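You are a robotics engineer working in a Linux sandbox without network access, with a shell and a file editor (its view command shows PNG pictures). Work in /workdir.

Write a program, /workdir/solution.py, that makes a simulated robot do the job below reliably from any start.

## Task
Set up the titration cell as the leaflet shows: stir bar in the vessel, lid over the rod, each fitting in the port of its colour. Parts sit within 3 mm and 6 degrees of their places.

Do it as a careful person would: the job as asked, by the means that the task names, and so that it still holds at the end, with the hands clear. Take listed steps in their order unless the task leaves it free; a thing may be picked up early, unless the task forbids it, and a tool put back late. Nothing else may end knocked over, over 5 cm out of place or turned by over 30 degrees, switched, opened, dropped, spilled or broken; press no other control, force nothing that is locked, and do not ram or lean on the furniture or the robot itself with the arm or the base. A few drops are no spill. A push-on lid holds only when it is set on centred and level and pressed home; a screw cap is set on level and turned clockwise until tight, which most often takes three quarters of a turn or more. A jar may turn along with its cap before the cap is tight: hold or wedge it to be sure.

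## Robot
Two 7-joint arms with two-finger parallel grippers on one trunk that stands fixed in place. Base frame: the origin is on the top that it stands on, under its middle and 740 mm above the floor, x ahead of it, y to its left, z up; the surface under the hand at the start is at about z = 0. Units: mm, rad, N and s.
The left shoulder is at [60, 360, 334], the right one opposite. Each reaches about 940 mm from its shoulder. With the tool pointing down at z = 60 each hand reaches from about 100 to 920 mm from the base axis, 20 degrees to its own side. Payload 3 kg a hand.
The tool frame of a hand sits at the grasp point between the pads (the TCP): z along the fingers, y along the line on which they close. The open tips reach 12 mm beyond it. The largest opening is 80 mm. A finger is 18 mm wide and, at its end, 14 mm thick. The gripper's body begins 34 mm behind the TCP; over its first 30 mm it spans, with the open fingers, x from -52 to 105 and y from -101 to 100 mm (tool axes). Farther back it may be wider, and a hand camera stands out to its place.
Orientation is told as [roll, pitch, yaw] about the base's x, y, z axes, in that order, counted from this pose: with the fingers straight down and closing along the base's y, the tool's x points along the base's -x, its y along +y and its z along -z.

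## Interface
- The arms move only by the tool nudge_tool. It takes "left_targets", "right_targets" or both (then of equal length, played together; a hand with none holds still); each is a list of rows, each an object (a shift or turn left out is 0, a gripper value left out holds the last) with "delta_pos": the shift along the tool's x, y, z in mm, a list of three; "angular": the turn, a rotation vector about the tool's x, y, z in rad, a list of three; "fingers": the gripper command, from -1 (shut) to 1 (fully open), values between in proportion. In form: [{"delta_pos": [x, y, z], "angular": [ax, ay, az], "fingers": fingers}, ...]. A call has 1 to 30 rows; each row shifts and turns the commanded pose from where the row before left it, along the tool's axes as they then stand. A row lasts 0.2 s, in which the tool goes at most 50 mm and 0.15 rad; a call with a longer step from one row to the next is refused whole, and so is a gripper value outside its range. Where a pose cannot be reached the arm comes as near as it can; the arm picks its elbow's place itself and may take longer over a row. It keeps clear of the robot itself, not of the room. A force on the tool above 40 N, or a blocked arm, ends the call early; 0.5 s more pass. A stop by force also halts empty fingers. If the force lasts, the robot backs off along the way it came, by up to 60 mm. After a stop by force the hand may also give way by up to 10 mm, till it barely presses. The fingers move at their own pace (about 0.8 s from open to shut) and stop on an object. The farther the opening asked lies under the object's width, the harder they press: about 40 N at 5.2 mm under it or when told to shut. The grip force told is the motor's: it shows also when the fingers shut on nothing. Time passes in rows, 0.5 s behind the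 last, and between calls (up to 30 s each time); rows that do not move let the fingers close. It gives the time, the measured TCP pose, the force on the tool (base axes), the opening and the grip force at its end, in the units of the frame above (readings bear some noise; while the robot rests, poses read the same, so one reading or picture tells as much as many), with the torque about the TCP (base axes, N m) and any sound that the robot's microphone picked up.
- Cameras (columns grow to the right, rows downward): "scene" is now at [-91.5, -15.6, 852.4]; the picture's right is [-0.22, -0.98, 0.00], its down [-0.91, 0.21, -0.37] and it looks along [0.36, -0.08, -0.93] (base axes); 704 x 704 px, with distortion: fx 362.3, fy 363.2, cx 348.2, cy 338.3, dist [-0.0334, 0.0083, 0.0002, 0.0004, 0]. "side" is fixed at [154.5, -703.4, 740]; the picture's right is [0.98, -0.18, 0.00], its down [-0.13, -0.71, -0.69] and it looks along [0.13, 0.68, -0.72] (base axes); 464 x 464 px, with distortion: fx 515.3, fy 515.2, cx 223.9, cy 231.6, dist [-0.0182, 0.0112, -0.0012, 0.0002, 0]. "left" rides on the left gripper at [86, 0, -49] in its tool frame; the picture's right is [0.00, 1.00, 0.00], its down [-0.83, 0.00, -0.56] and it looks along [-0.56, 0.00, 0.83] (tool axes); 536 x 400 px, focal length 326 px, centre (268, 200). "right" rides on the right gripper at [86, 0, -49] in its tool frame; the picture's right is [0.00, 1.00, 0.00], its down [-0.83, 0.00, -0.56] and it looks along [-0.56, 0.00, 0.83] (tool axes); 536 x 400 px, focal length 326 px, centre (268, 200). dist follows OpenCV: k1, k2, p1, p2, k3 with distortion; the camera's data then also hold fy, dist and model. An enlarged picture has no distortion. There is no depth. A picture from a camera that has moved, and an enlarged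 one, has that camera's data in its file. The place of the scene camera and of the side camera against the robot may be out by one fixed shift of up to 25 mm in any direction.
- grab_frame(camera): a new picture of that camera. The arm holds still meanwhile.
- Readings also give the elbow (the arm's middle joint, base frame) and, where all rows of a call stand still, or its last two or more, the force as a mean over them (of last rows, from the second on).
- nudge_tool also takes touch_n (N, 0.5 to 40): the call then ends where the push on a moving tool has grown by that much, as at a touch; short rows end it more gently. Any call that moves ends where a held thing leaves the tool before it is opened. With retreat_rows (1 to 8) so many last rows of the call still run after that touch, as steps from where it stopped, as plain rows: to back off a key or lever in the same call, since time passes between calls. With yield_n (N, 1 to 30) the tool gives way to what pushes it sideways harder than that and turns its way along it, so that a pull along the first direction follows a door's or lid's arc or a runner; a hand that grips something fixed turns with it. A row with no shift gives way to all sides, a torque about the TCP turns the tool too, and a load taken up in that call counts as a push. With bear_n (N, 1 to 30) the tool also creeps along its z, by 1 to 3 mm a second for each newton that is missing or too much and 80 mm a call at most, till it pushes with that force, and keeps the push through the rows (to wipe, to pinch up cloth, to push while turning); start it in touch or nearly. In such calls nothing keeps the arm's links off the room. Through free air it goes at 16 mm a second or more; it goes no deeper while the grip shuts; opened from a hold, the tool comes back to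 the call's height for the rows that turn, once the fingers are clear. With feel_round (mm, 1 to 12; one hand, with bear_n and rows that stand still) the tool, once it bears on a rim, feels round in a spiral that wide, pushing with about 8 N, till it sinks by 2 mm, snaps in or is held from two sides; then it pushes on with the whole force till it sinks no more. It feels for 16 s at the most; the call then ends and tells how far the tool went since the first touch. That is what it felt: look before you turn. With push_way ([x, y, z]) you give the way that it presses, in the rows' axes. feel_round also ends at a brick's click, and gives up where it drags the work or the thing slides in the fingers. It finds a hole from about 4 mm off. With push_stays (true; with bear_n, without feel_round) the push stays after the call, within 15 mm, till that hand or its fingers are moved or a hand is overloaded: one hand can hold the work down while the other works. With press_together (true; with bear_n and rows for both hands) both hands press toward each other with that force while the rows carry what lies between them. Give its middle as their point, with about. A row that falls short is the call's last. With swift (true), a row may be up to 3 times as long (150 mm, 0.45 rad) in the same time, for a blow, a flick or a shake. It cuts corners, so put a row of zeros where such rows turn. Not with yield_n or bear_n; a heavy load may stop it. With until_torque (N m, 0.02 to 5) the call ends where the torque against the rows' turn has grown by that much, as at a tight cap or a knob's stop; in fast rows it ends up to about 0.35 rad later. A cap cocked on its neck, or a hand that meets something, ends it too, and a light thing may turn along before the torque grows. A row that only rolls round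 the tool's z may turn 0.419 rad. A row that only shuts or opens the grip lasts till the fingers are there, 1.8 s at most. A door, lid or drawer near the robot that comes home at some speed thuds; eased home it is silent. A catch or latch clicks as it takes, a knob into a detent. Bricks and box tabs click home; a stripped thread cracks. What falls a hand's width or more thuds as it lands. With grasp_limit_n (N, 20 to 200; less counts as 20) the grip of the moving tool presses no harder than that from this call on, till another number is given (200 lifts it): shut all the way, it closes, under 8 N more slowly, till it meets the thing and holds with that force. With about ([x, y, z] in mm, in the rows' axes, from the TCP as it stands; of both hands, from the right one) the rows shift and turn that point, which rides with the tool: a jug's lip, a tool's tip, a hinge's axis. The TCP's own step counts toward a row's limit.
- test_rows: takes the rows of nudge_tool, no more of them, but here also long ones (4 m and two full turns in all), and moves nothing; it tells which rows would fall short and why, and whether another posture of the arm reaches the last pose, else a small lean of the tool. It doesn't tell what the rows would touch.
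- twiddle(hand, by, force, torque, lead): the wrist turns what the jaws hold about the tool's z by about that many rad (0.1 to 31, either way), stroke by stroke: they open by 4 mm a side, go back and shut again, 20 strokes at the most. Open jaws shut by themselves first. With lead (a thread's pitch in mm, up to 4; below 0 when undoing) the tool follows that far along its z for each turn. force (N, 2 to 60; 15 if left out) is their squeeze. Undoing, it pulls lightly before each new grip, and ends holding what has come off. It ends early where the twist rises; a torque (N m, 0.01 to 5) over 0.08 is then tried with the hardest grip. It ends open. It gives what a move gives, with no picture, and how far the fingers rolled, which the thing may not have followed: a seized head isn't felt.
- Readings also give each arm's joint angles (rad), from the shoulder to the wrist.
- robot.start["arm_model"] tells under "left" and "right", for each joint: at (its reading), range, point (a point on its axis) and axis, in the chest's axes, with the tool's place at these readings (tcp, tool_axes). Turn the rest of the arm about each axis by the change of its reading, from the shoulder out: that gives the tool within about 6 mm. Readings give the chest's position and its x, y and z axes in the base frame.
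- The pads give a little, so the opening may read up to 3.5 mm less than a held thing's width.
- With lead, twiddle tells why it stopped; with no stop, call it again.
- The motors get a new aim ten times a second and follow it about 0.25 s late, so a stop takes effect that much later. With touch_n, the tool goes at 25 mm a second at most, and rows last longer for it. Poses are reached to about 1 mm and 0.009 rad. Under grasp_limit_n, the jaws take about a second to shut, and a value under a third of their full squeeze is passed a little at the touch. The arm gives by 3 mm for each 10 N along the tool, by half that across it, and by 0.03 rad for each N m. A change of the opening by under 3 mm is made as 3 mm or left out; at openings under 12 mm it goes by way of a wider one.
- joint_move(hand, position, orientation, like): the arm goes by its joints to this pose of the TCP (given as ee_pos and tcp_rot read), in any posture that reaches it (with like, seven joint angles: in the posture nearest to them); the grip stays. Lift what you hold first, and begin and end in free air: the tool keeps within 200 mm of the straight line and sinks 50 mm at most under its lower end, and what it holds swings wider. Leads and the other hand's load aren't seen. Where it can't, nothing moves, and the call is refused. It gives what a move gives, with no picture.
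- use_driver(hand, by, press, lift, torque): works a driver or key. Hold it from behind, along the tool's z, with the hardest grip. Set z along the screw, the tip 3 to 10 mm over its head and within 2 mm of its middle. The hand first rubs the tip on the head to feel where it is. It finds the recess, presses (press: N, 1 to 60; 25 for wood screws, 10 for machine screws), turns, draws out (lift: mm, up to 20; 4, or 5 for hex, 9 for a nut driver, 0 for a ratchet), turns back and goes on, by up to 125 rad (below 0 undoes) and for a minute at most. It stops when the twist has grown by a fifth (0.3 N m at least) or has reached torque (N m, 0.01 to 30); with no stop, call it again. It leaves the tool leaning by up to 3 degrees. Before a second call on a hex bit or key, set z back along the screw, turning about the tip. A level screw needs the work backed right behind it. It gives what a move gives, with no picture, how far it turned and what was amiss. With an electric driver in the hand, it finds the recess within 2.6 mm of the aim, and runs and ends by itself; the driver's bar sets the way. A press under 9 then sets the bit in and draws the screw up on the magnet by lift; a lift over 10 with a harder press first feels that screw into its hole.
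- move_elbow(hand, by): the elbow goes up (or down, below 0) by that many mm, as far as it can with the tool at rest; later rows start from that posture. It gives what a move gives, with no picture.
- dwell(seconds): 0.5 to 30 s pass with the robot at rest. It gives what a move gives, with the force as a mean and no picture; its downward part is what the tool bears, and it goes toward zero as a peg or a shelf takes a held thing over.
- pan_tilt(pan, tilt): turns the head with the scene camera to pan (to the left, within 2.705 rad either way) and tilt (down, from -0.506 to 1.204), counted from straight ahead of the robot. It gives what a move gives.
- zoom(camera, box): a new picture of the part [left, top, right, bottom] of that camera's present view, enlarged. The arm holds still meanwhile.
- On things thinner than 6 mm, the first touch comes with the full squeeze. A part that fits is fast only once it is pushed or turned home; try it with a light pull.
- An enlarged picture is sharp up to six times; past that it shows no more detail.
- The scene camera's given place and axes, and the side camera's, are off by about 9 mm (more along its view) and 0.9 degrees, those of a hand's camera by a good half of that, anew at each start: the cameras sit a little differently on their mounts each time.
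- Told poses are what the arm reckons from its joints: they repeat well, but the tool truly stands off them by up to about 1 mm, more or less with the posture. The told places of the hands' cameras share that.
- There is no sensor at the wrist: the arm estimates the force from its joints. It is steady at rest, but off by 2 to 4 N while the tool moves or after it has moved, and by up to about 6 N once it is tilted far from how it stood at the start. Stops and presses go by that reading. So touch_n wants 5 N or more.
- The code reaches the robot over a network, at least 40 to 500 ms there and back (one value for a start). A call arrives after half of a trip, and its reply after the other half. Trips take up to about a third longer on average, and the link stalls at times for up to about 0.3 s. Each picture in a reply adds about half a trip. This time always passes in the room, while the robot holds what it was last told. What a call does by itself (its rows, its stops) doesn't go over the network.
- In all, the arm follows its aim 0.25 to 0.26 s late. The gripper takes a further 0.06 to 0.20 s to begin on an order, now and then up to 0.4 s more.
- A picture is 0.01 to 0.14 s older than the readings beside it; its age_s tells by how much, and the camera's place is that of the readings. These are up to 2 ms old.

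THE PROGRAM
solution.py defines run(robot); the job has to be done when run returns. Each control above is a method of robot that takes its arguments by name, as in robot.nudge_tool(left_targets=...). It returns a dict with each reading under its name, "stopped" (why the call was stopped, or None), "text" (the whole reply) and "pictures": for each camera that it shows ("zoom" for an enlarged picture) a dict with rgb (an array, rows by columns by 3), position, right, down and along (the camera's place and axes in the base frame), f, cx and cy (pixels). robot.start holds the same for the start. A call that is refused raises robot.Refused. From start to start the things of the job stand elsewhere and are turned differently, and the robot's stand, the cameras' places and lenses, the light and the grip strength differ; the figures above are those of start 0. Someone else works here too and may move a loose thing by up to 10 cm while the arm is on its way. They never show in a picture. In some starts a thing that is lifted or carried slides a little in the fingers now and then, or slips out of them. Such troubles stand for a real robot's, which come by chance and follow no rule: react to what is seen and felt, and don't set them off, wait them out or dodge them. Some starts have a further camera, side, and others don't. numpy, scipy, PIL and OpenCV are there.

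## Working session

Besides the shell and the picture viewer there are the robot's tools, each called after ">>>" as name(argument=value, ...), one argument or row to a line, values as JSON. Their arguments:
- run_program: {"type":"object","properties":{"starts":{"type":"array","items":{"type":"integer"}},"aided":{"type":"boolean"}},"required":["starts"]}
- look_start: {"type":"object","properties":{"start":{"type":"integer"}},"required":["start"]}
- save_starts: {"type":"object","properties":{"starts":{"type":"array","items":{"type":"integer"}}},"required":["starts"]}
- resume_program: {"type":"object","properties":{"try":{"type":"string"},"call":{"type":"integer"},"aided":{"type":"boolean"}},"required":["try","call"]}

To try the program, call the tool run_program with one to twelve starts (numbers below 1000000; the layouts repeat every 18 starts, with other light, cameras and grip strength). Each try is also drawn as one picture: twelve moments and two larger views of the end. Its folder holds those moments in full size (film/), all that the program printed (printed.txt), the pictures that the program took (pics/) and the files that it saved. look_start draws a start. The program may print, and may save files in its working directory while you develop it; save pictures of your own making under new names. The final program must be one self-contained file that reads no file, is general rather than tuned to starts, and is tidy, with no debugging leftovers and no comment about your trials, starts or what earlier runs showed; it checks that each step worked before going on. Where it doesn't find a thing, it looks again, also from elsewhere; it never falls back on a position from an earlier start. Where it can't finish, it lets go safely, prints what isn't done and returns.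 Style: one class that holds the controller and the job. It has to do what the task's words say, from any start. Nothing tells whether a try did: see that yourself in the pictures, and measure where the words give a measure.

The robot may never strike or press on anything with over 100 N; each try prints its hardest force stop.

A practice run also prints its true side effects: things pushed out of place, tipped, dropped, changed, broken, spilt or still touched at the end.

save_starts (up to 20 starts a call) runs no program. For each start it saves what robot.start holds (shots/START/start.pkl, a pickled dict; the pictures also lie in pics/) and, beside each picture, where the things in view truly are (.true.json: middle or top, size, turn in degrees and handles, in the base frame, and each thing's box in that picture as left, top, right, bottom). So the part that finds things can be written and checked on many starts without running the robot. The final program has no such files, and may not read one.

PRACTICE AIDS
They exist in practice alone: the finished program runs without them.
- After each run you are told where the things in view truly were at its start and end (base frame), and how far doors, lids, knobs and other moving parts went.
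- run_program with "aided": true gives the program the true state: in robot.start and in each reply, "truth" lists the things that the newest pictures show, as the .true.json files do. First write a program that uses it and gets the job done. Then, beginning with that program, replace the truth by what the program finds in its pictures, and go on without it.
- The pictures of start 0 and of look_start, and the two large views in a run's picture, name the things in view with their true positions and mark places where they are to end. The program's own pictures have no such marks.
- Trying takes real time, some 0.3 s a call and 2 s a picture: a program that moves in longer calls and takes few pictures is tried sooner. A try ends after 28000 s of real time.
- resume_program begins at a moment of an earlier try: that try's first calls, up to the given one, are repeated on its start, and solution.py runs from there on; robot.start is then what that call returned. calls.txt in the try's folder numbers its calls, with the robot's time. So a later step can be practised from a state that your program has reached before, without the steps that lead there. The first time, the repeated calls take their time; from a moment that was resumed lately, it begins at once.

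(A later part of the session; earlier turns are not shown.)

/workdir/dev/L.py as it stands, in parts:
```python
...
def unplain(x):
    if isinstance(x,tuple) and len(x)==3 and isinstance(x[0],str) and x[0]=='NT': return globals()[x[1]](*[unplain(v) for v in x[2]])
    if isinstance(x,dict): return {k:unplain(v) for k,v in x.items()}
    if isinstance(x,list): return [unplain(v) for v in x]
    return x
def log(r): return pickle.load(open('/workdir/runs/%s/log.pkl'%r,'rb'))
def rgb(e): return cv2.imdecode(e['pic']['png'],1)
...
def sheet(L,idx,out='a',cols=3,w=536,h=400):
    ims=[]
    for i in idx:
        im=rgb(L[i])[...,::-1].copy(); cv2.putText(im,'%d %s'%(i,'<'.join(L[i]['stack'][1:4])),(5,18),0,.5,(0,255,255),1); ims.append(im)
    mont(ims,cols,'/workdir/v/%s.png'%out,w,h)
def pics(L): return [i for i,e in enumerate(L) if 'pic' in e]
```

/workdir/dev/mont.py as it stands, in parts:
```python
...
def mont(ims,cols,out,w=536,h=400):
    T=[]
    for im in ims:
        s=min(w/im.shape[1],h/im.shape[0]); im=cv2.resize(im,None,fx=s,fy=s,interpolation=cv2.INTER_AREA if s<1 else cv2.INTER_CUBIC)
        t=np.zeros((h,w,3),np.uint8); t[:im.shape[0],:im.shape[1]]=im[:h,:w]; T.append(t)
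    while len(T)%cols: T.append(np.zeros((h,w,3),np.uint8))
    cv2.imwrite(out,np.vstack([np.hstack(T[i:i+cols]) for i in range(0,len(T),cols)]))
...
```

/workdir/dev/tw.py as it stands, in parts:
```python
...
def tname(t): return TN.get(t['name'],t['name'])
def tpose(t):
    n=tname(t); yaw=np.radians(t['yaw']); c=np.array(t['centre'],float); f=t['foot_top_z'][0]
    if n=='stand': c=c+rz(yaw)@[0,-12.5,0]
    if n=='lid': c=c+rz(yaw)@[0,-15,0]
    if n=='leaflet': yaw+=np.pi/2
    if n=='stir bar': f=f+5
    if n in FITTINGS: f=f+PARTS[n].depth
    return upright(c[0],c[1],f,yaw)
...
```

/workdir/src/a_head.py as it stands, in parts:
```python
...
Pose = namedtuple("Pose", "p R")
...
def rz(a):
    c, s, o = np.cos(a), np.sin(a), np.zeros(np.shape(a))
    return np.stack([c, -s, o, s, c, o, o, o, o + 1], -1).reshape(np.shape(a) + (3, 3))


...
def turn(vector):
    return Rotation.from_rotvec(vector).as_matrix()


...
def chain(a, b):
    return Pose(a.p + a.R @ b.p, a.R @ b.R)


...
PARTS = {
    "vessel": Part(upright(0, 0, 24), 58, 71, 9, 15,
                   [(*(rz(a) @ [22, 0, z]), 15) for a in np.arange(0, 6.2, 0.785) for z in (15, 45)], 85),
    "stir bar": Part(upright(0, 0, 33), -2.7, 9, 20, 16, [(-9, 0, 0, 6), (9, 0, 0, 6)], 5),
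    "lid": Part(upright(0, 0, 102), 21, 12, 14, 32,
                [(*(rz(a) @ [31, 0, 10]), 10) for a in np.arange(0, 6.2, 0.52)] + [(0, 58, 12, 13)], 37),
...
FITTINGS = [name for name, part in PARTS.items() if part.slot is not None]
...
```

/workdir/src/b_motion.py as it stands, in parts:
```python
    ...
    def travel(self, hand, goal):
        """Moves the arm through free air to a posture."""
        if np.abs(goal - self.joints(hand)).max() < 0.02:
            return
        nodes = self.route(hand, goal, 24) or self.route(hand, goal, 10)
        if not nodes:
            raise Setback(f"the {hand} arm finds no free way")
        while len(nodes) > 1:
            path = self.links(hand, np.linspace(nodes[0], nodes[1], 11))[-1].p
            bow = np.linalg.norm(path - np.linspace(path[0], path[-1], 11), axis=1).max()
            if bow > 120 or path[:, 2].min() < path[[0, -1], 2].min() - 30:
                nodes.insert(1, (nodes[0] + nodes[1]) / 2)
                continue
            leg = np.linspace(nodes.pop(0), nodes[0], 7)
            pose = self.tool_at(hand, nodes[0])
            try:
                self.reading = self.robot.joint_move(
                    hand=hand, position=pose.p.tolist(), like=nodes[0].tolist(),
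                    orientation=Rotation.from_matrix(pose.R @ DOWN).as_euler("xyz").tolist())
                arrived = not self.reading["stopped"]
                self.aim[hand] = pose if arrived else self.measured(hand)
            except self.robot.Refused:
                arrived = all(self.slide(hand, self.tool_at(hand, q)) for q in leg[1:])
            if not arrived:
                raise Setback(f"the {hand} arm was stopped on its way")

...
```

```bash
cd /workdir/dev && cat mont.py && cat > v1.py <<'E'
from L import *
L=log(sys.argv[1]); P=pics(L); a,b=int(sys.argv[2]),int(sys.argv[3])
print(len(P),[(k,i,'<'.join(L[i]['stack'][2:4])) for k,i in enumerate(P)][a:b])
sheet(L,P[a:b],cols=int(sys.argv[4]) if len(sys.argv)>4 else 4,w=402,h=300)
E
python3 v1.py 017_start21 0 20
```

```text
import sys,pickle,cv2,numpy as np
def mont(ims,cols,out,w=536,h=400):
    T=[]
    for im in ims:
        s=min(w/im.shape[1],h/im.shape[0]); im=cv2.resize(im,None,fx=s,fy=s,interpolation=cv2.INTER_AREA if s<1 else cv2.INTER_CUBIC)
        t=np.zeros((h,w,3),np.uint8); t[:im.shape[0],:im.shape[1]]=im[:h,:w]; T.append(t)
    while len(T)%cols: T.append(np.zeros((h,w,3),np.uint8))
    cv2.imwrite(out,np.vstack([np.hstack(T[i:i+cols]) for i in range(0,len(T),cols)]))
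if __name__=='__main__':
    L=pickle.load(open(sys.argv[1]+'/log.pkl','rb'))
    idx=eval(sys.argv[2]) if len(sys.argv)>2 else range(len(L))
    ims=[]
    for i in idx:
        im=L[i]['pic']['rgb'][...,::-1].copy(); cv2.putText(im,f"{i} {L[i]['tag']}",(5,20),0,.6,(0,255,255),2); ims.append(im)
    mont(ims,int(sys.argv[3]) if len(sys.argv)>3 else 3,'/workdir/v/a.png')
74 [(0, 2, 'run<run'), (1, 3, 'run<run'), (2, 7, 'sweep<survey'), (3, 10, 'sweep<survey'), (4, 13, 'sweep<survey'), (5, 16, 'sweep<survey'), (6, 20, 'sweep<survey'), (7, 23, 'sweep<survey'), (8, 26, 'sweep<survey'), (9, 29, 'sweep<survey'), (10, 32, 'survey<run'), (11, 36, 'survey<run'), (12, 40, 'survey<run'), (13, 44, 'survey<run'), (14, 47, 'survey<run'), (15, 52, 'survey<run'), (16, 55, 'survey<run'), (17, 58, 'survey<run'), (18, 60, 'survey<run'), (19, 62, 'survey<run')]
```

View /workdir/v/a.png

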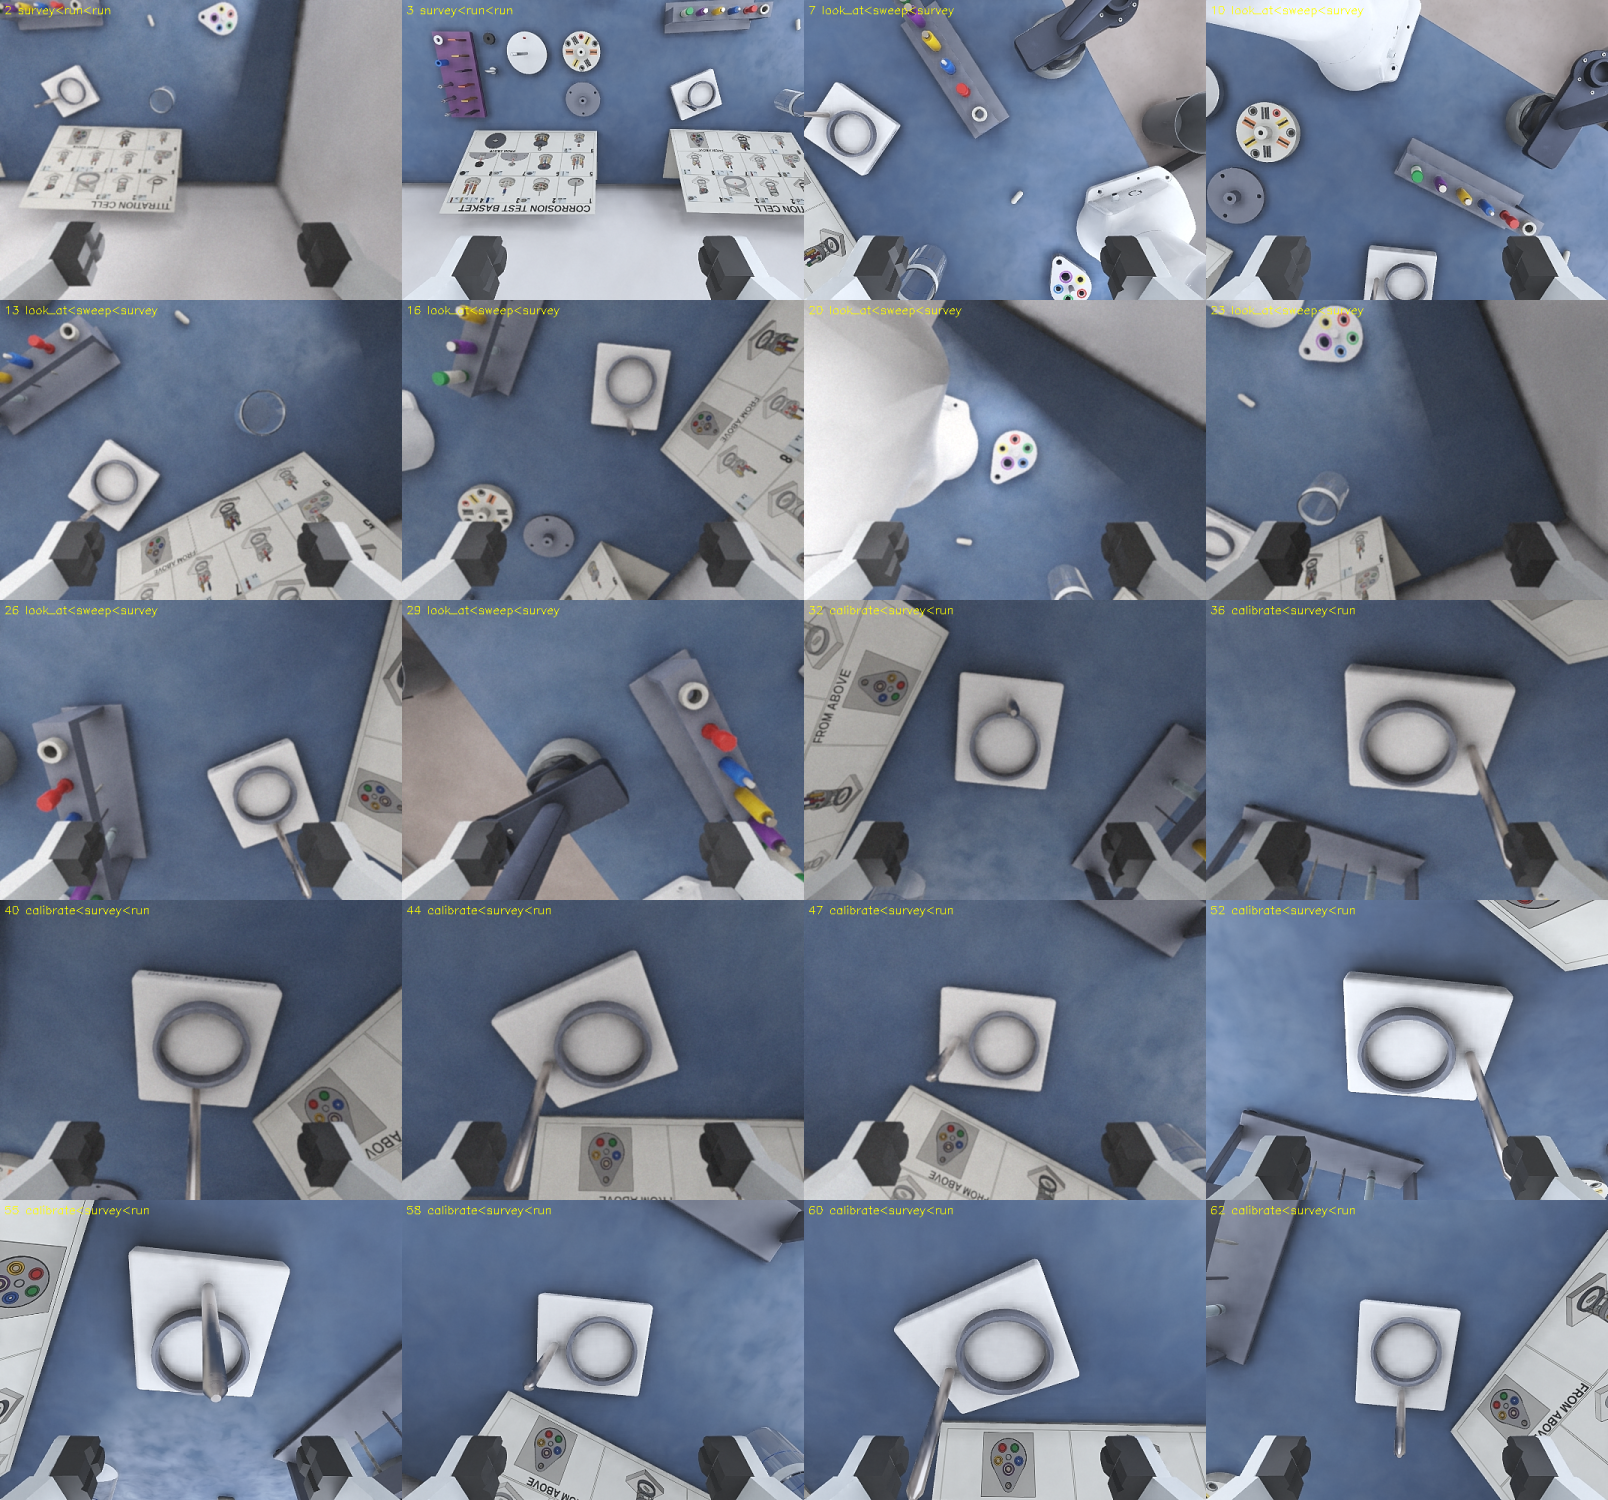

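```bash
cd /workdir/dev && python3 v1.py 017_start21 20 44
```

```text
74 [(20, 65, 'take<install'), (21, 67, 'take<install'), (22, 72, 'install<run'), (23, 74, 'put<install'), (24, 76, 'put<install'), (25, 81, 'install<run'), (26, 85, 'take<install'), (27, 87, 'take<install'), (28, 92, 'install<run'), (29, 94, 'put<install'), (30, 96, 'put<install'), (31, 101, 'install<run'), (32, 110, 'take<install'), (33, 112, 'take<install'), (34, 117, 'install<run'), (35, 129, 'put<install'), (36, 131, 'put<install'), (37, 136, 'install<run'), (38, 143, 'take<install'), (39, 145, 'take<install'), (40, 150, 'install<run'), (41, 152, 'put<install'), (42, 154, 'put<install'), (43, 159, 'install<run')]
```

View /workdir/v/a.png

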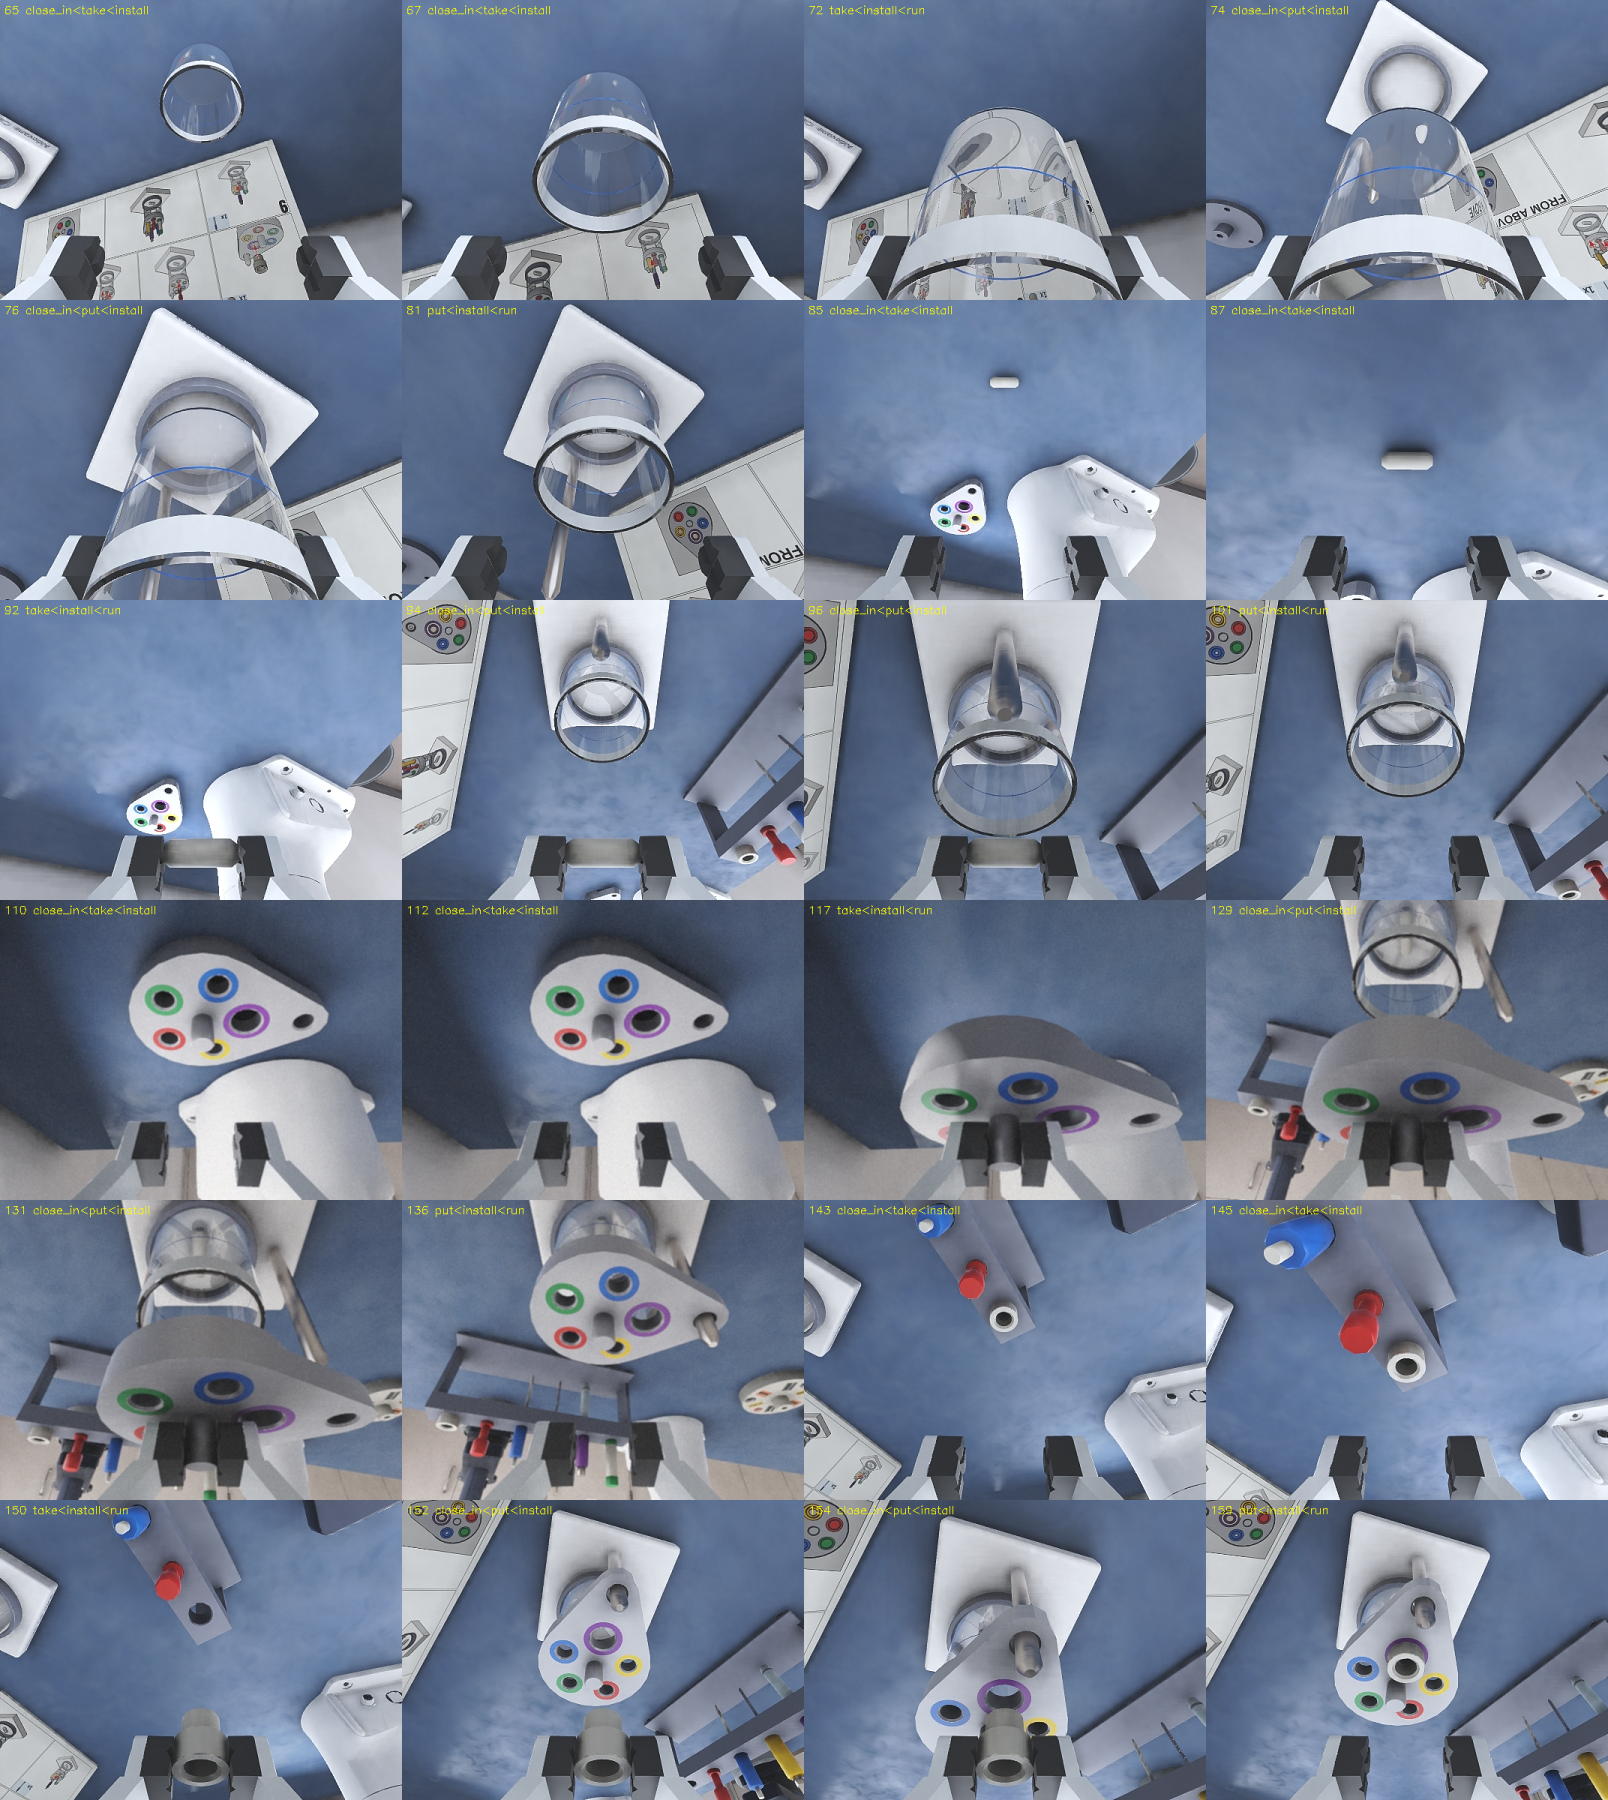

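```bash
cd /workdir/dev && python3 v1.py 017_start21 44 74 6 >/dev/null; python3 - <<'E'
import cv2
im=cv2.imread('/workdir/v/a.png'); print(im.shape); cv2.imwrite('/workdir/v/a.png',cv2.resize(im,None,fx=.8,fy=.8,interpolation=cv2.INTER_AREA))
E
```

```text
(1500, 2412, 3)
```

View /workdir/v/a.png

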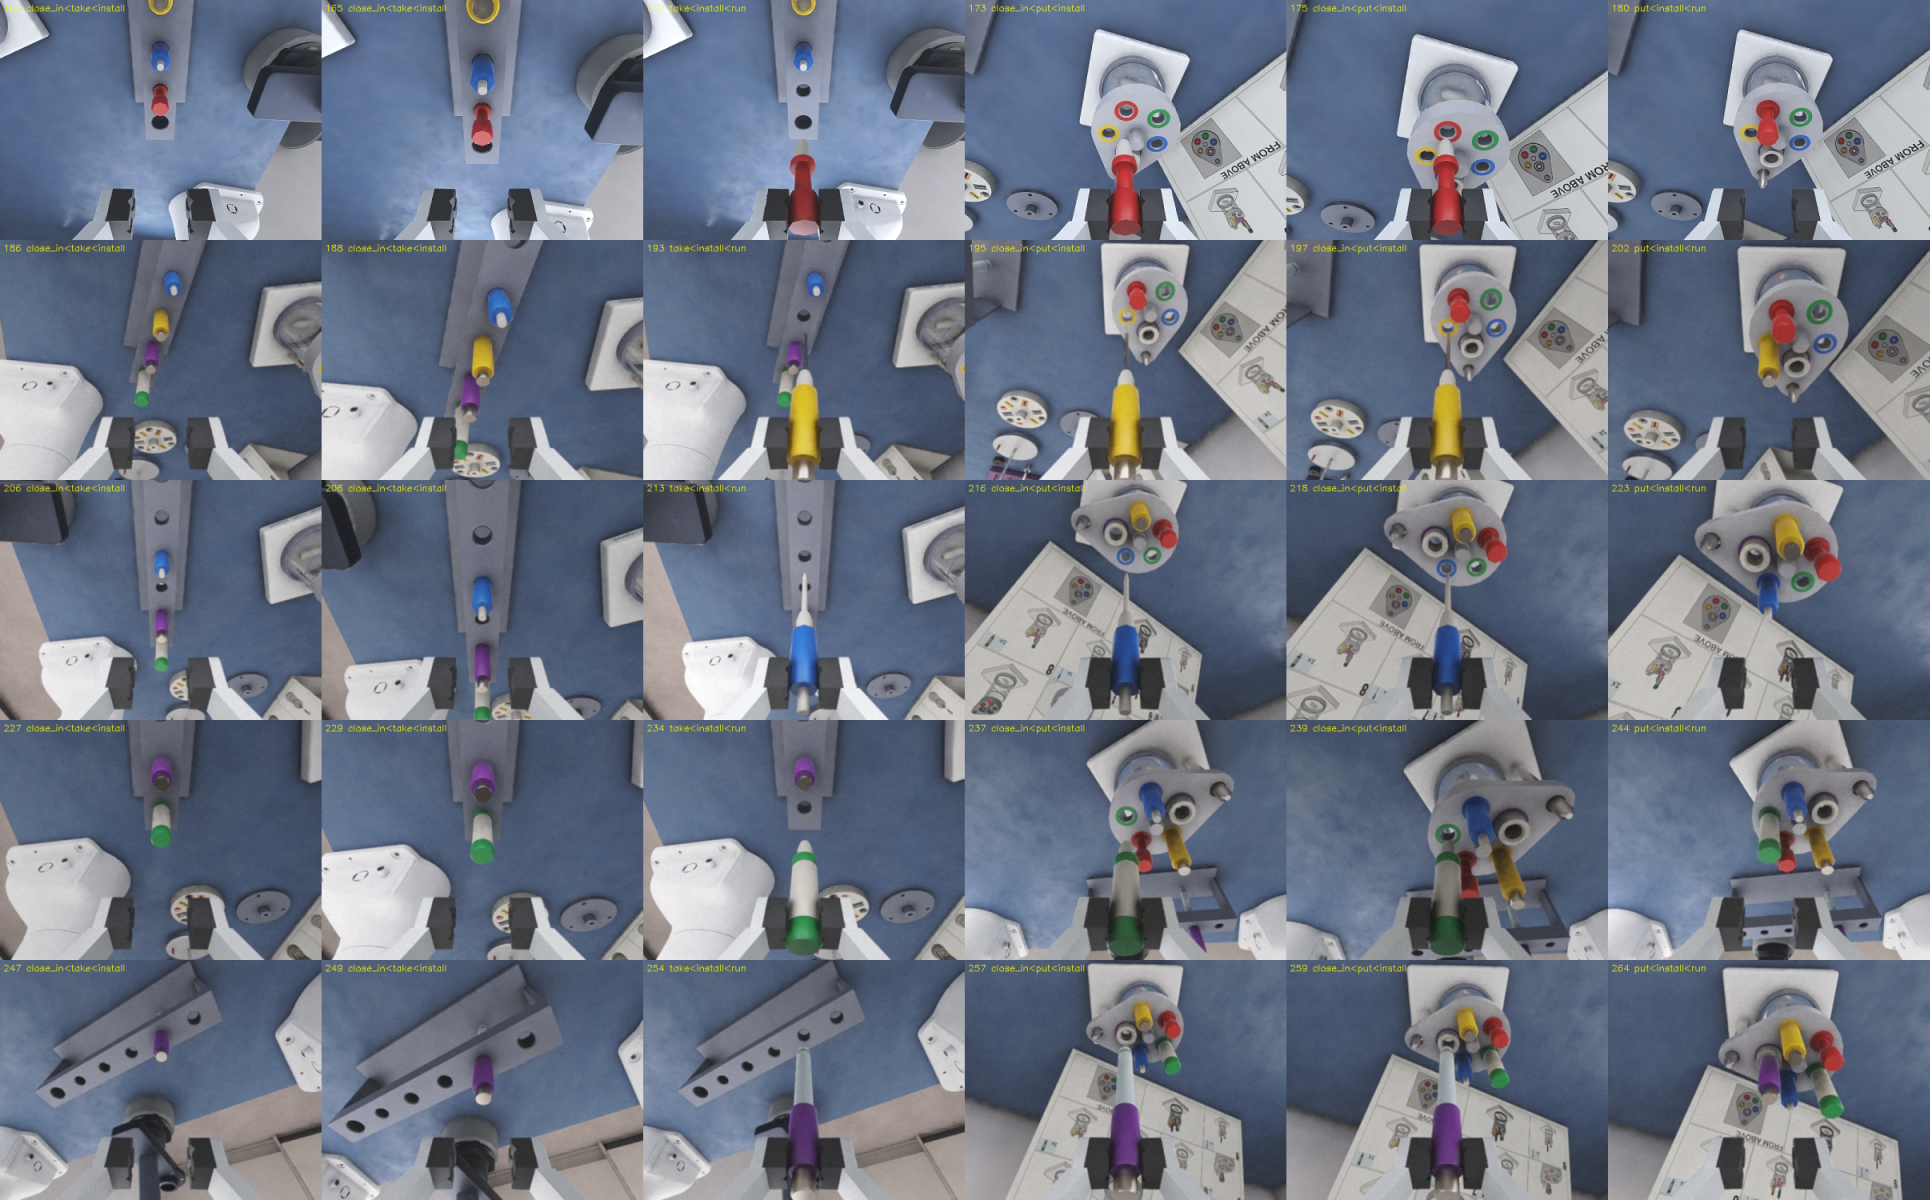

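```bash
cd /workdir/dev && cat > v2.py <<'E'
from L import *
# sharpest camera held views
best={}
for r in (21,22,23,26,27,28,31,32,34,35):
    L=log('017_start%d'%r)
    for i in pics(L):
        e=L[i]
        if e['stack'][1:3]==['look','take'] or e['stack'][1]=='take':
            st=unplain(e['state']); h=e['args']['camera']; ld=st['load'][h]
            if ld and ld.name in FITTINGS:
                im=rgb(e); s=cv2.Laplacian(cv2.GaussianBlur(im[200:,200:336].mean(2),(0,0),.8),cv2.CV_64F).std()
                if s>best.get(ld.name,(0,))[0]: best[ld.name]=(s,im,r,i)
ims=[cv2.resize(best[n][1][110:,208:328,::-1],None,fx=2.6,fy=2.6,interpolation=cv2.INTER_CUBIC) for n in FITTINGS]
cv2.imwrite('../v/a.png',np.hstack(ims)); print({n:b[2:] for n,b in best.items()})
E
python3 v2.py
```

```text
{'sleeve': (35, 176), 'stopper': (26, 180), 'temperature probe': (32, 171), 'dosing tip': (26, 225), 'drying tube': (32, 213), 'electrode': (35, 287)}
```

View /workdir/v/a.png

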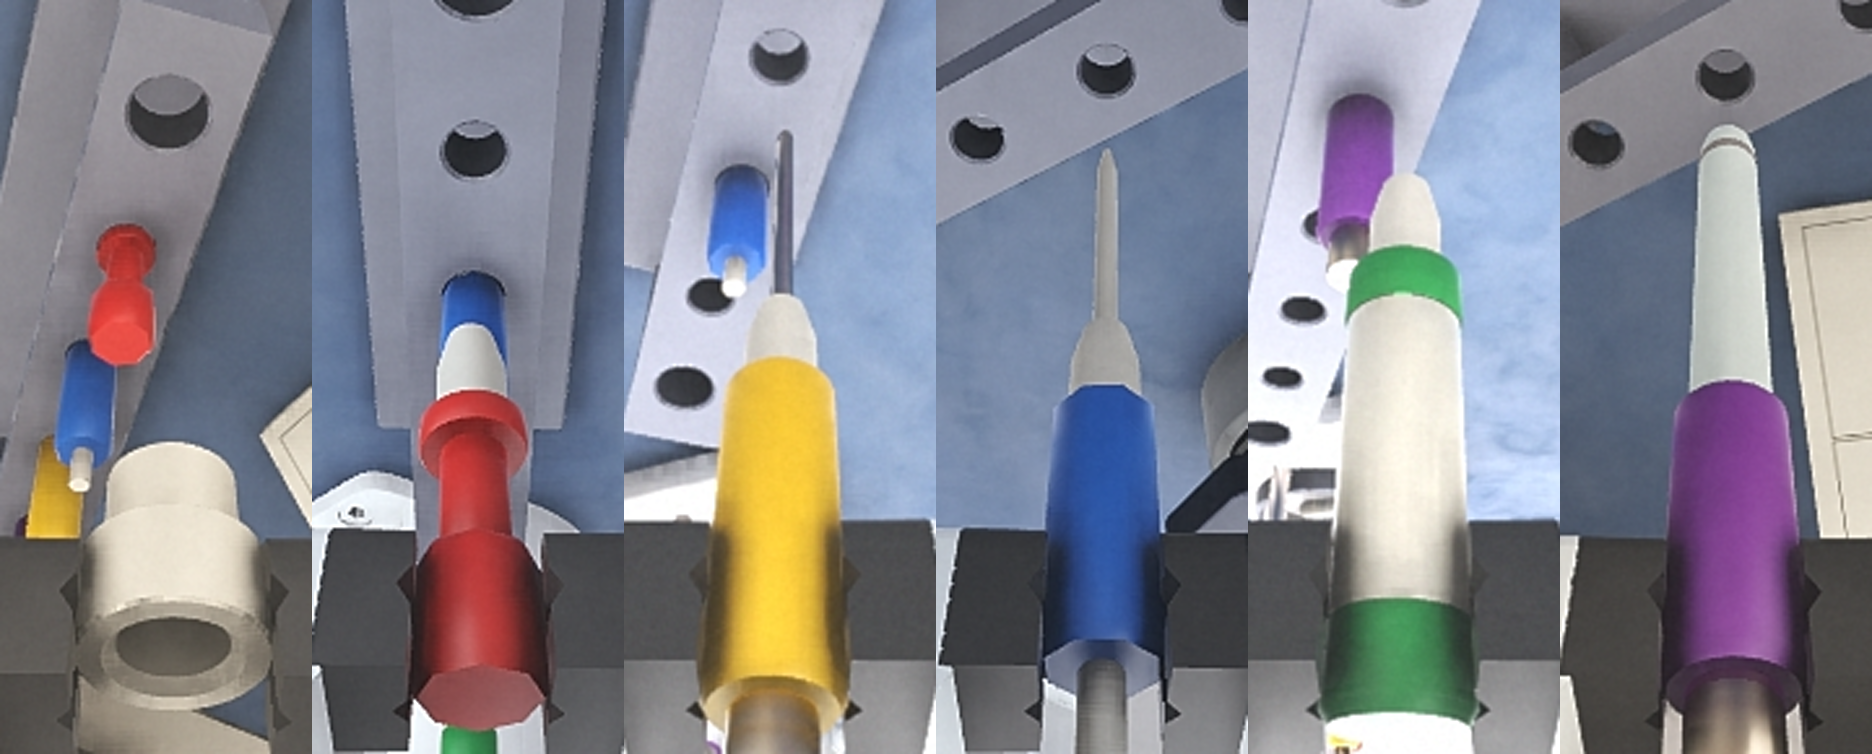

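```bash
cd /workdir && cat > dev/core.py <<'E'
# prototype of the perception core
from scipy.ndimage import map_coordinates
COLOURS = {"table": (.55, .03, -.2), "white": (0, 0, .5), "grey": (.2, -.08, -.1), "dark": (.1, 0, -1.0), "metal": (0, 0, -.2),
           "red": (-1.1, -.6, -.3), "green": (.2, .7, -.3), "blue": (1.2, 0, -.3), "yellow": (-1.2, .4, 0), "purple": (.3, -.7, -.3), "hidden": (0, 0, 0)}
NAMES = list(COLOURS)
SPREAD = np.array([0.1, 0.06, 0.35])
Slice = namedtuple("Slice", "colour rings bore tag")
ROUND = rz((np.arange(40) + 0.5) * np.pi / 20)[:, :, 0]

def drum(colour, z0, z1, r0, r1=None, x=0, y=0, half=(0, 0), bore=0, step=5, tag=''):
    levels = np.linspace((z0, r0), (z1, r0 if r1 is None else r1), int(abs(z1 - z0) / step) + 2)
    rings = [[x, y, z] + np.sign(ROUND) * [*half, 0] + r * ROUND for z, r in levels]
    return [Slice(NAMES.index(colour), np.array(pair), bore, tag) for pair in zip(rings, rings[1:])]

def features(rgb):
    r, g, b = np.log(rgb.astype(np.float32) + 10).transpose(2, 0, 1)
    return np.dstack([b - r, g - (r + b) / 2, (r + g + b) / 3])

def camera(view, mount):
    R = Rotation.from_matrix(np.array([view["right"], view["down"], view["along"]]).T).as_matrix()
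    return chain(Pose(np.array(view["position"], float), R), Pose(mount[:3], turn(mount[3:])))

def pixels(view, eye, points):
    v = (points - eye.p) @ eye.R
    return v[..., :2] / np.maximum(v[..., 2:], 5) * view["f"] + [view["cx"] - 0.5, view["cy"] - 0.5]

def render(view, eye, things):
    """things: list of (slices, pose). Returns index image at twice the size, and per index: owner, colour, height."""
    drawn = []
    for owner, (slices, pose) in enumerate(things):
        for s in slices:
            rings = pose.p + s.rings @ pose.R.T
            drawn.append((rings[..., 2].mean(1).max(), owner, s, rings))
    drawn.sort(key=lambda d: d[0])
    image = np.zeros(2 * np.array(view["rgb"].shape[:2]), np.uint16)
    for i, (_, _, s, rings) in enumerate(drawn, 1):
        def flat(points): return np.float32(32 * pixels(view, eye, points) + 8)
        shapes = [cv2.convexHull(flat(rings.reshape(-1, 3)))]
        if s.bore:
            middle = rings.mean(1, keepdims=True)
            inner = flat(middle + s.bore * (rings - middle))
            area, through = cv2.intersectConvexConvex(cv2.convexHull(inner[0]), cv2.convexHull(inner[1]))
            shapes += [through] if area > 0 else []
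        cv2.fillPoly(image, [np.int32(np.round(shape)) for shape in shapes], i, shift=4)
    return image, drawn
E
cat > dev/r3.py <<'E'
from L import *
exec(open('core.py').read())
def models(g=None):
    ports=dict(purple=90,blue=162,green=234,red=306,yellow=18)
    lid=drum('white',0,19,41,step=20)
    lid=[s._replace(rings=np.concatenate([s.rings,drum('white',0,19,14,y=57,step=20)[0].rings],1)) for s in lid]
    for c,a in ports.items():
        x,y=25*np.cos(np.radians(a)),25*np.sin(np.radians(a)); b=3.05*(c=='purple')
        lid+=drum(c,19,19.1,10.05+b,x=x,y=y)+drum('hidden',19.1,19.2,6.7+b,x=x,y=y)
    lid+=drum('dark',19,19.1,6.3,y=57)+drum('white',19,37,5.5)
    plug=drum('white',-19,-9,3.5,5.5)+drum('white',-9,-3,5.5)
    return {
     'stand':drum('white',4,23,5,y=12.5,half=(55,62.5),step=30)+drum('grey',24,37.5,42.05,bore=36.5/42.05,step=20)+drum('hidden',24,139,5,y=57),
     'vessel':drum('blue',42,43,36,bore=.99)+drum('white',73,83,36,bore=.95,step=20)+drum('dark',83,85,36,bore=.95),
     'stir bar':drum('white',-3,3,4.8,half=(10,0),step=20),
     'lid':lid,
     'holder':drum('grey',0,6,0,half=(125,40),step=20)+drum('grey',88,98,0,half=(125,15),step=20)+[s for x in (-120,120) for s in drum('grey',6,88,0,x=x,half=(5,15),step=100)]+[s for n in FITTINGS for s in drum('dark',98,98.1,9.8 if n=='sleeve' else 6.7,x=PARTS[n].slot)],
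     'sleeve':drum('white',-12,-3,9)+drum('white',0,12,11)+drum('dark',12,12.1,6.7),
     'stopper':plug+drum('red',0,4,8)+drum('red',4,20,4.5)+drum('red',20,38,7.5),
     'temperature probe':plug+drum('metal',-79,-19,1.5)+drum('yellow',0,39,7.3)+drum('metal',39,50,4),
     'dosing tip':plug+drum('white',-79,-19,2)+drum('blue',0,37,7.3)+drum('white',37,46,2.5),
     'drying tube':plug+drum('green',0,6,8)+drum('white',6,44,7.3)+drum('green',44,56,8),
     'electrode':drum('white',-85,-3,6)+drum('purple',0,38,7.8)+drum('metal',38,48,5),
    }
if __name__=='__main__':
    M=models(); L=log(sys.argv[1]); ims=[]
    for i in eval(sys.argv[2]):
        e=L[i]; v=dict(e['pic'],rgb=rgb(e)); eye=camera(v,np.zeros(6))
        T=[(M[tname(t)],tpose(t)) for t in e['reply']['truth'] if tname(t) in M]
        t0=time.time(); im,dr=render(v,eye,T); print(time.time()-t0,len(dr))
        key=np.array([0]+[1+d[2].colour+20*d[1] for d in dr])[im]
        ed=(key!=np.roll(key,1,0))|(key!=np.roll(key,1,1))
        o=cv2.resize(v['rgb'][...,::-1],None,fx=2,fy=2,interpolation=cv2.INTER_CUBIC); o[ed]=(0,255,255); ims.append(o)
    mont(ims,2,'../v/a.png',1000,746)
E
cd dev && python3 r3.py 017_start21 '[67,173,247,58]'
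```

```text
0.008170843124389648 179
0.007701396942138672 179
0.007542848587036133 179
0.00790858268737793 179
```

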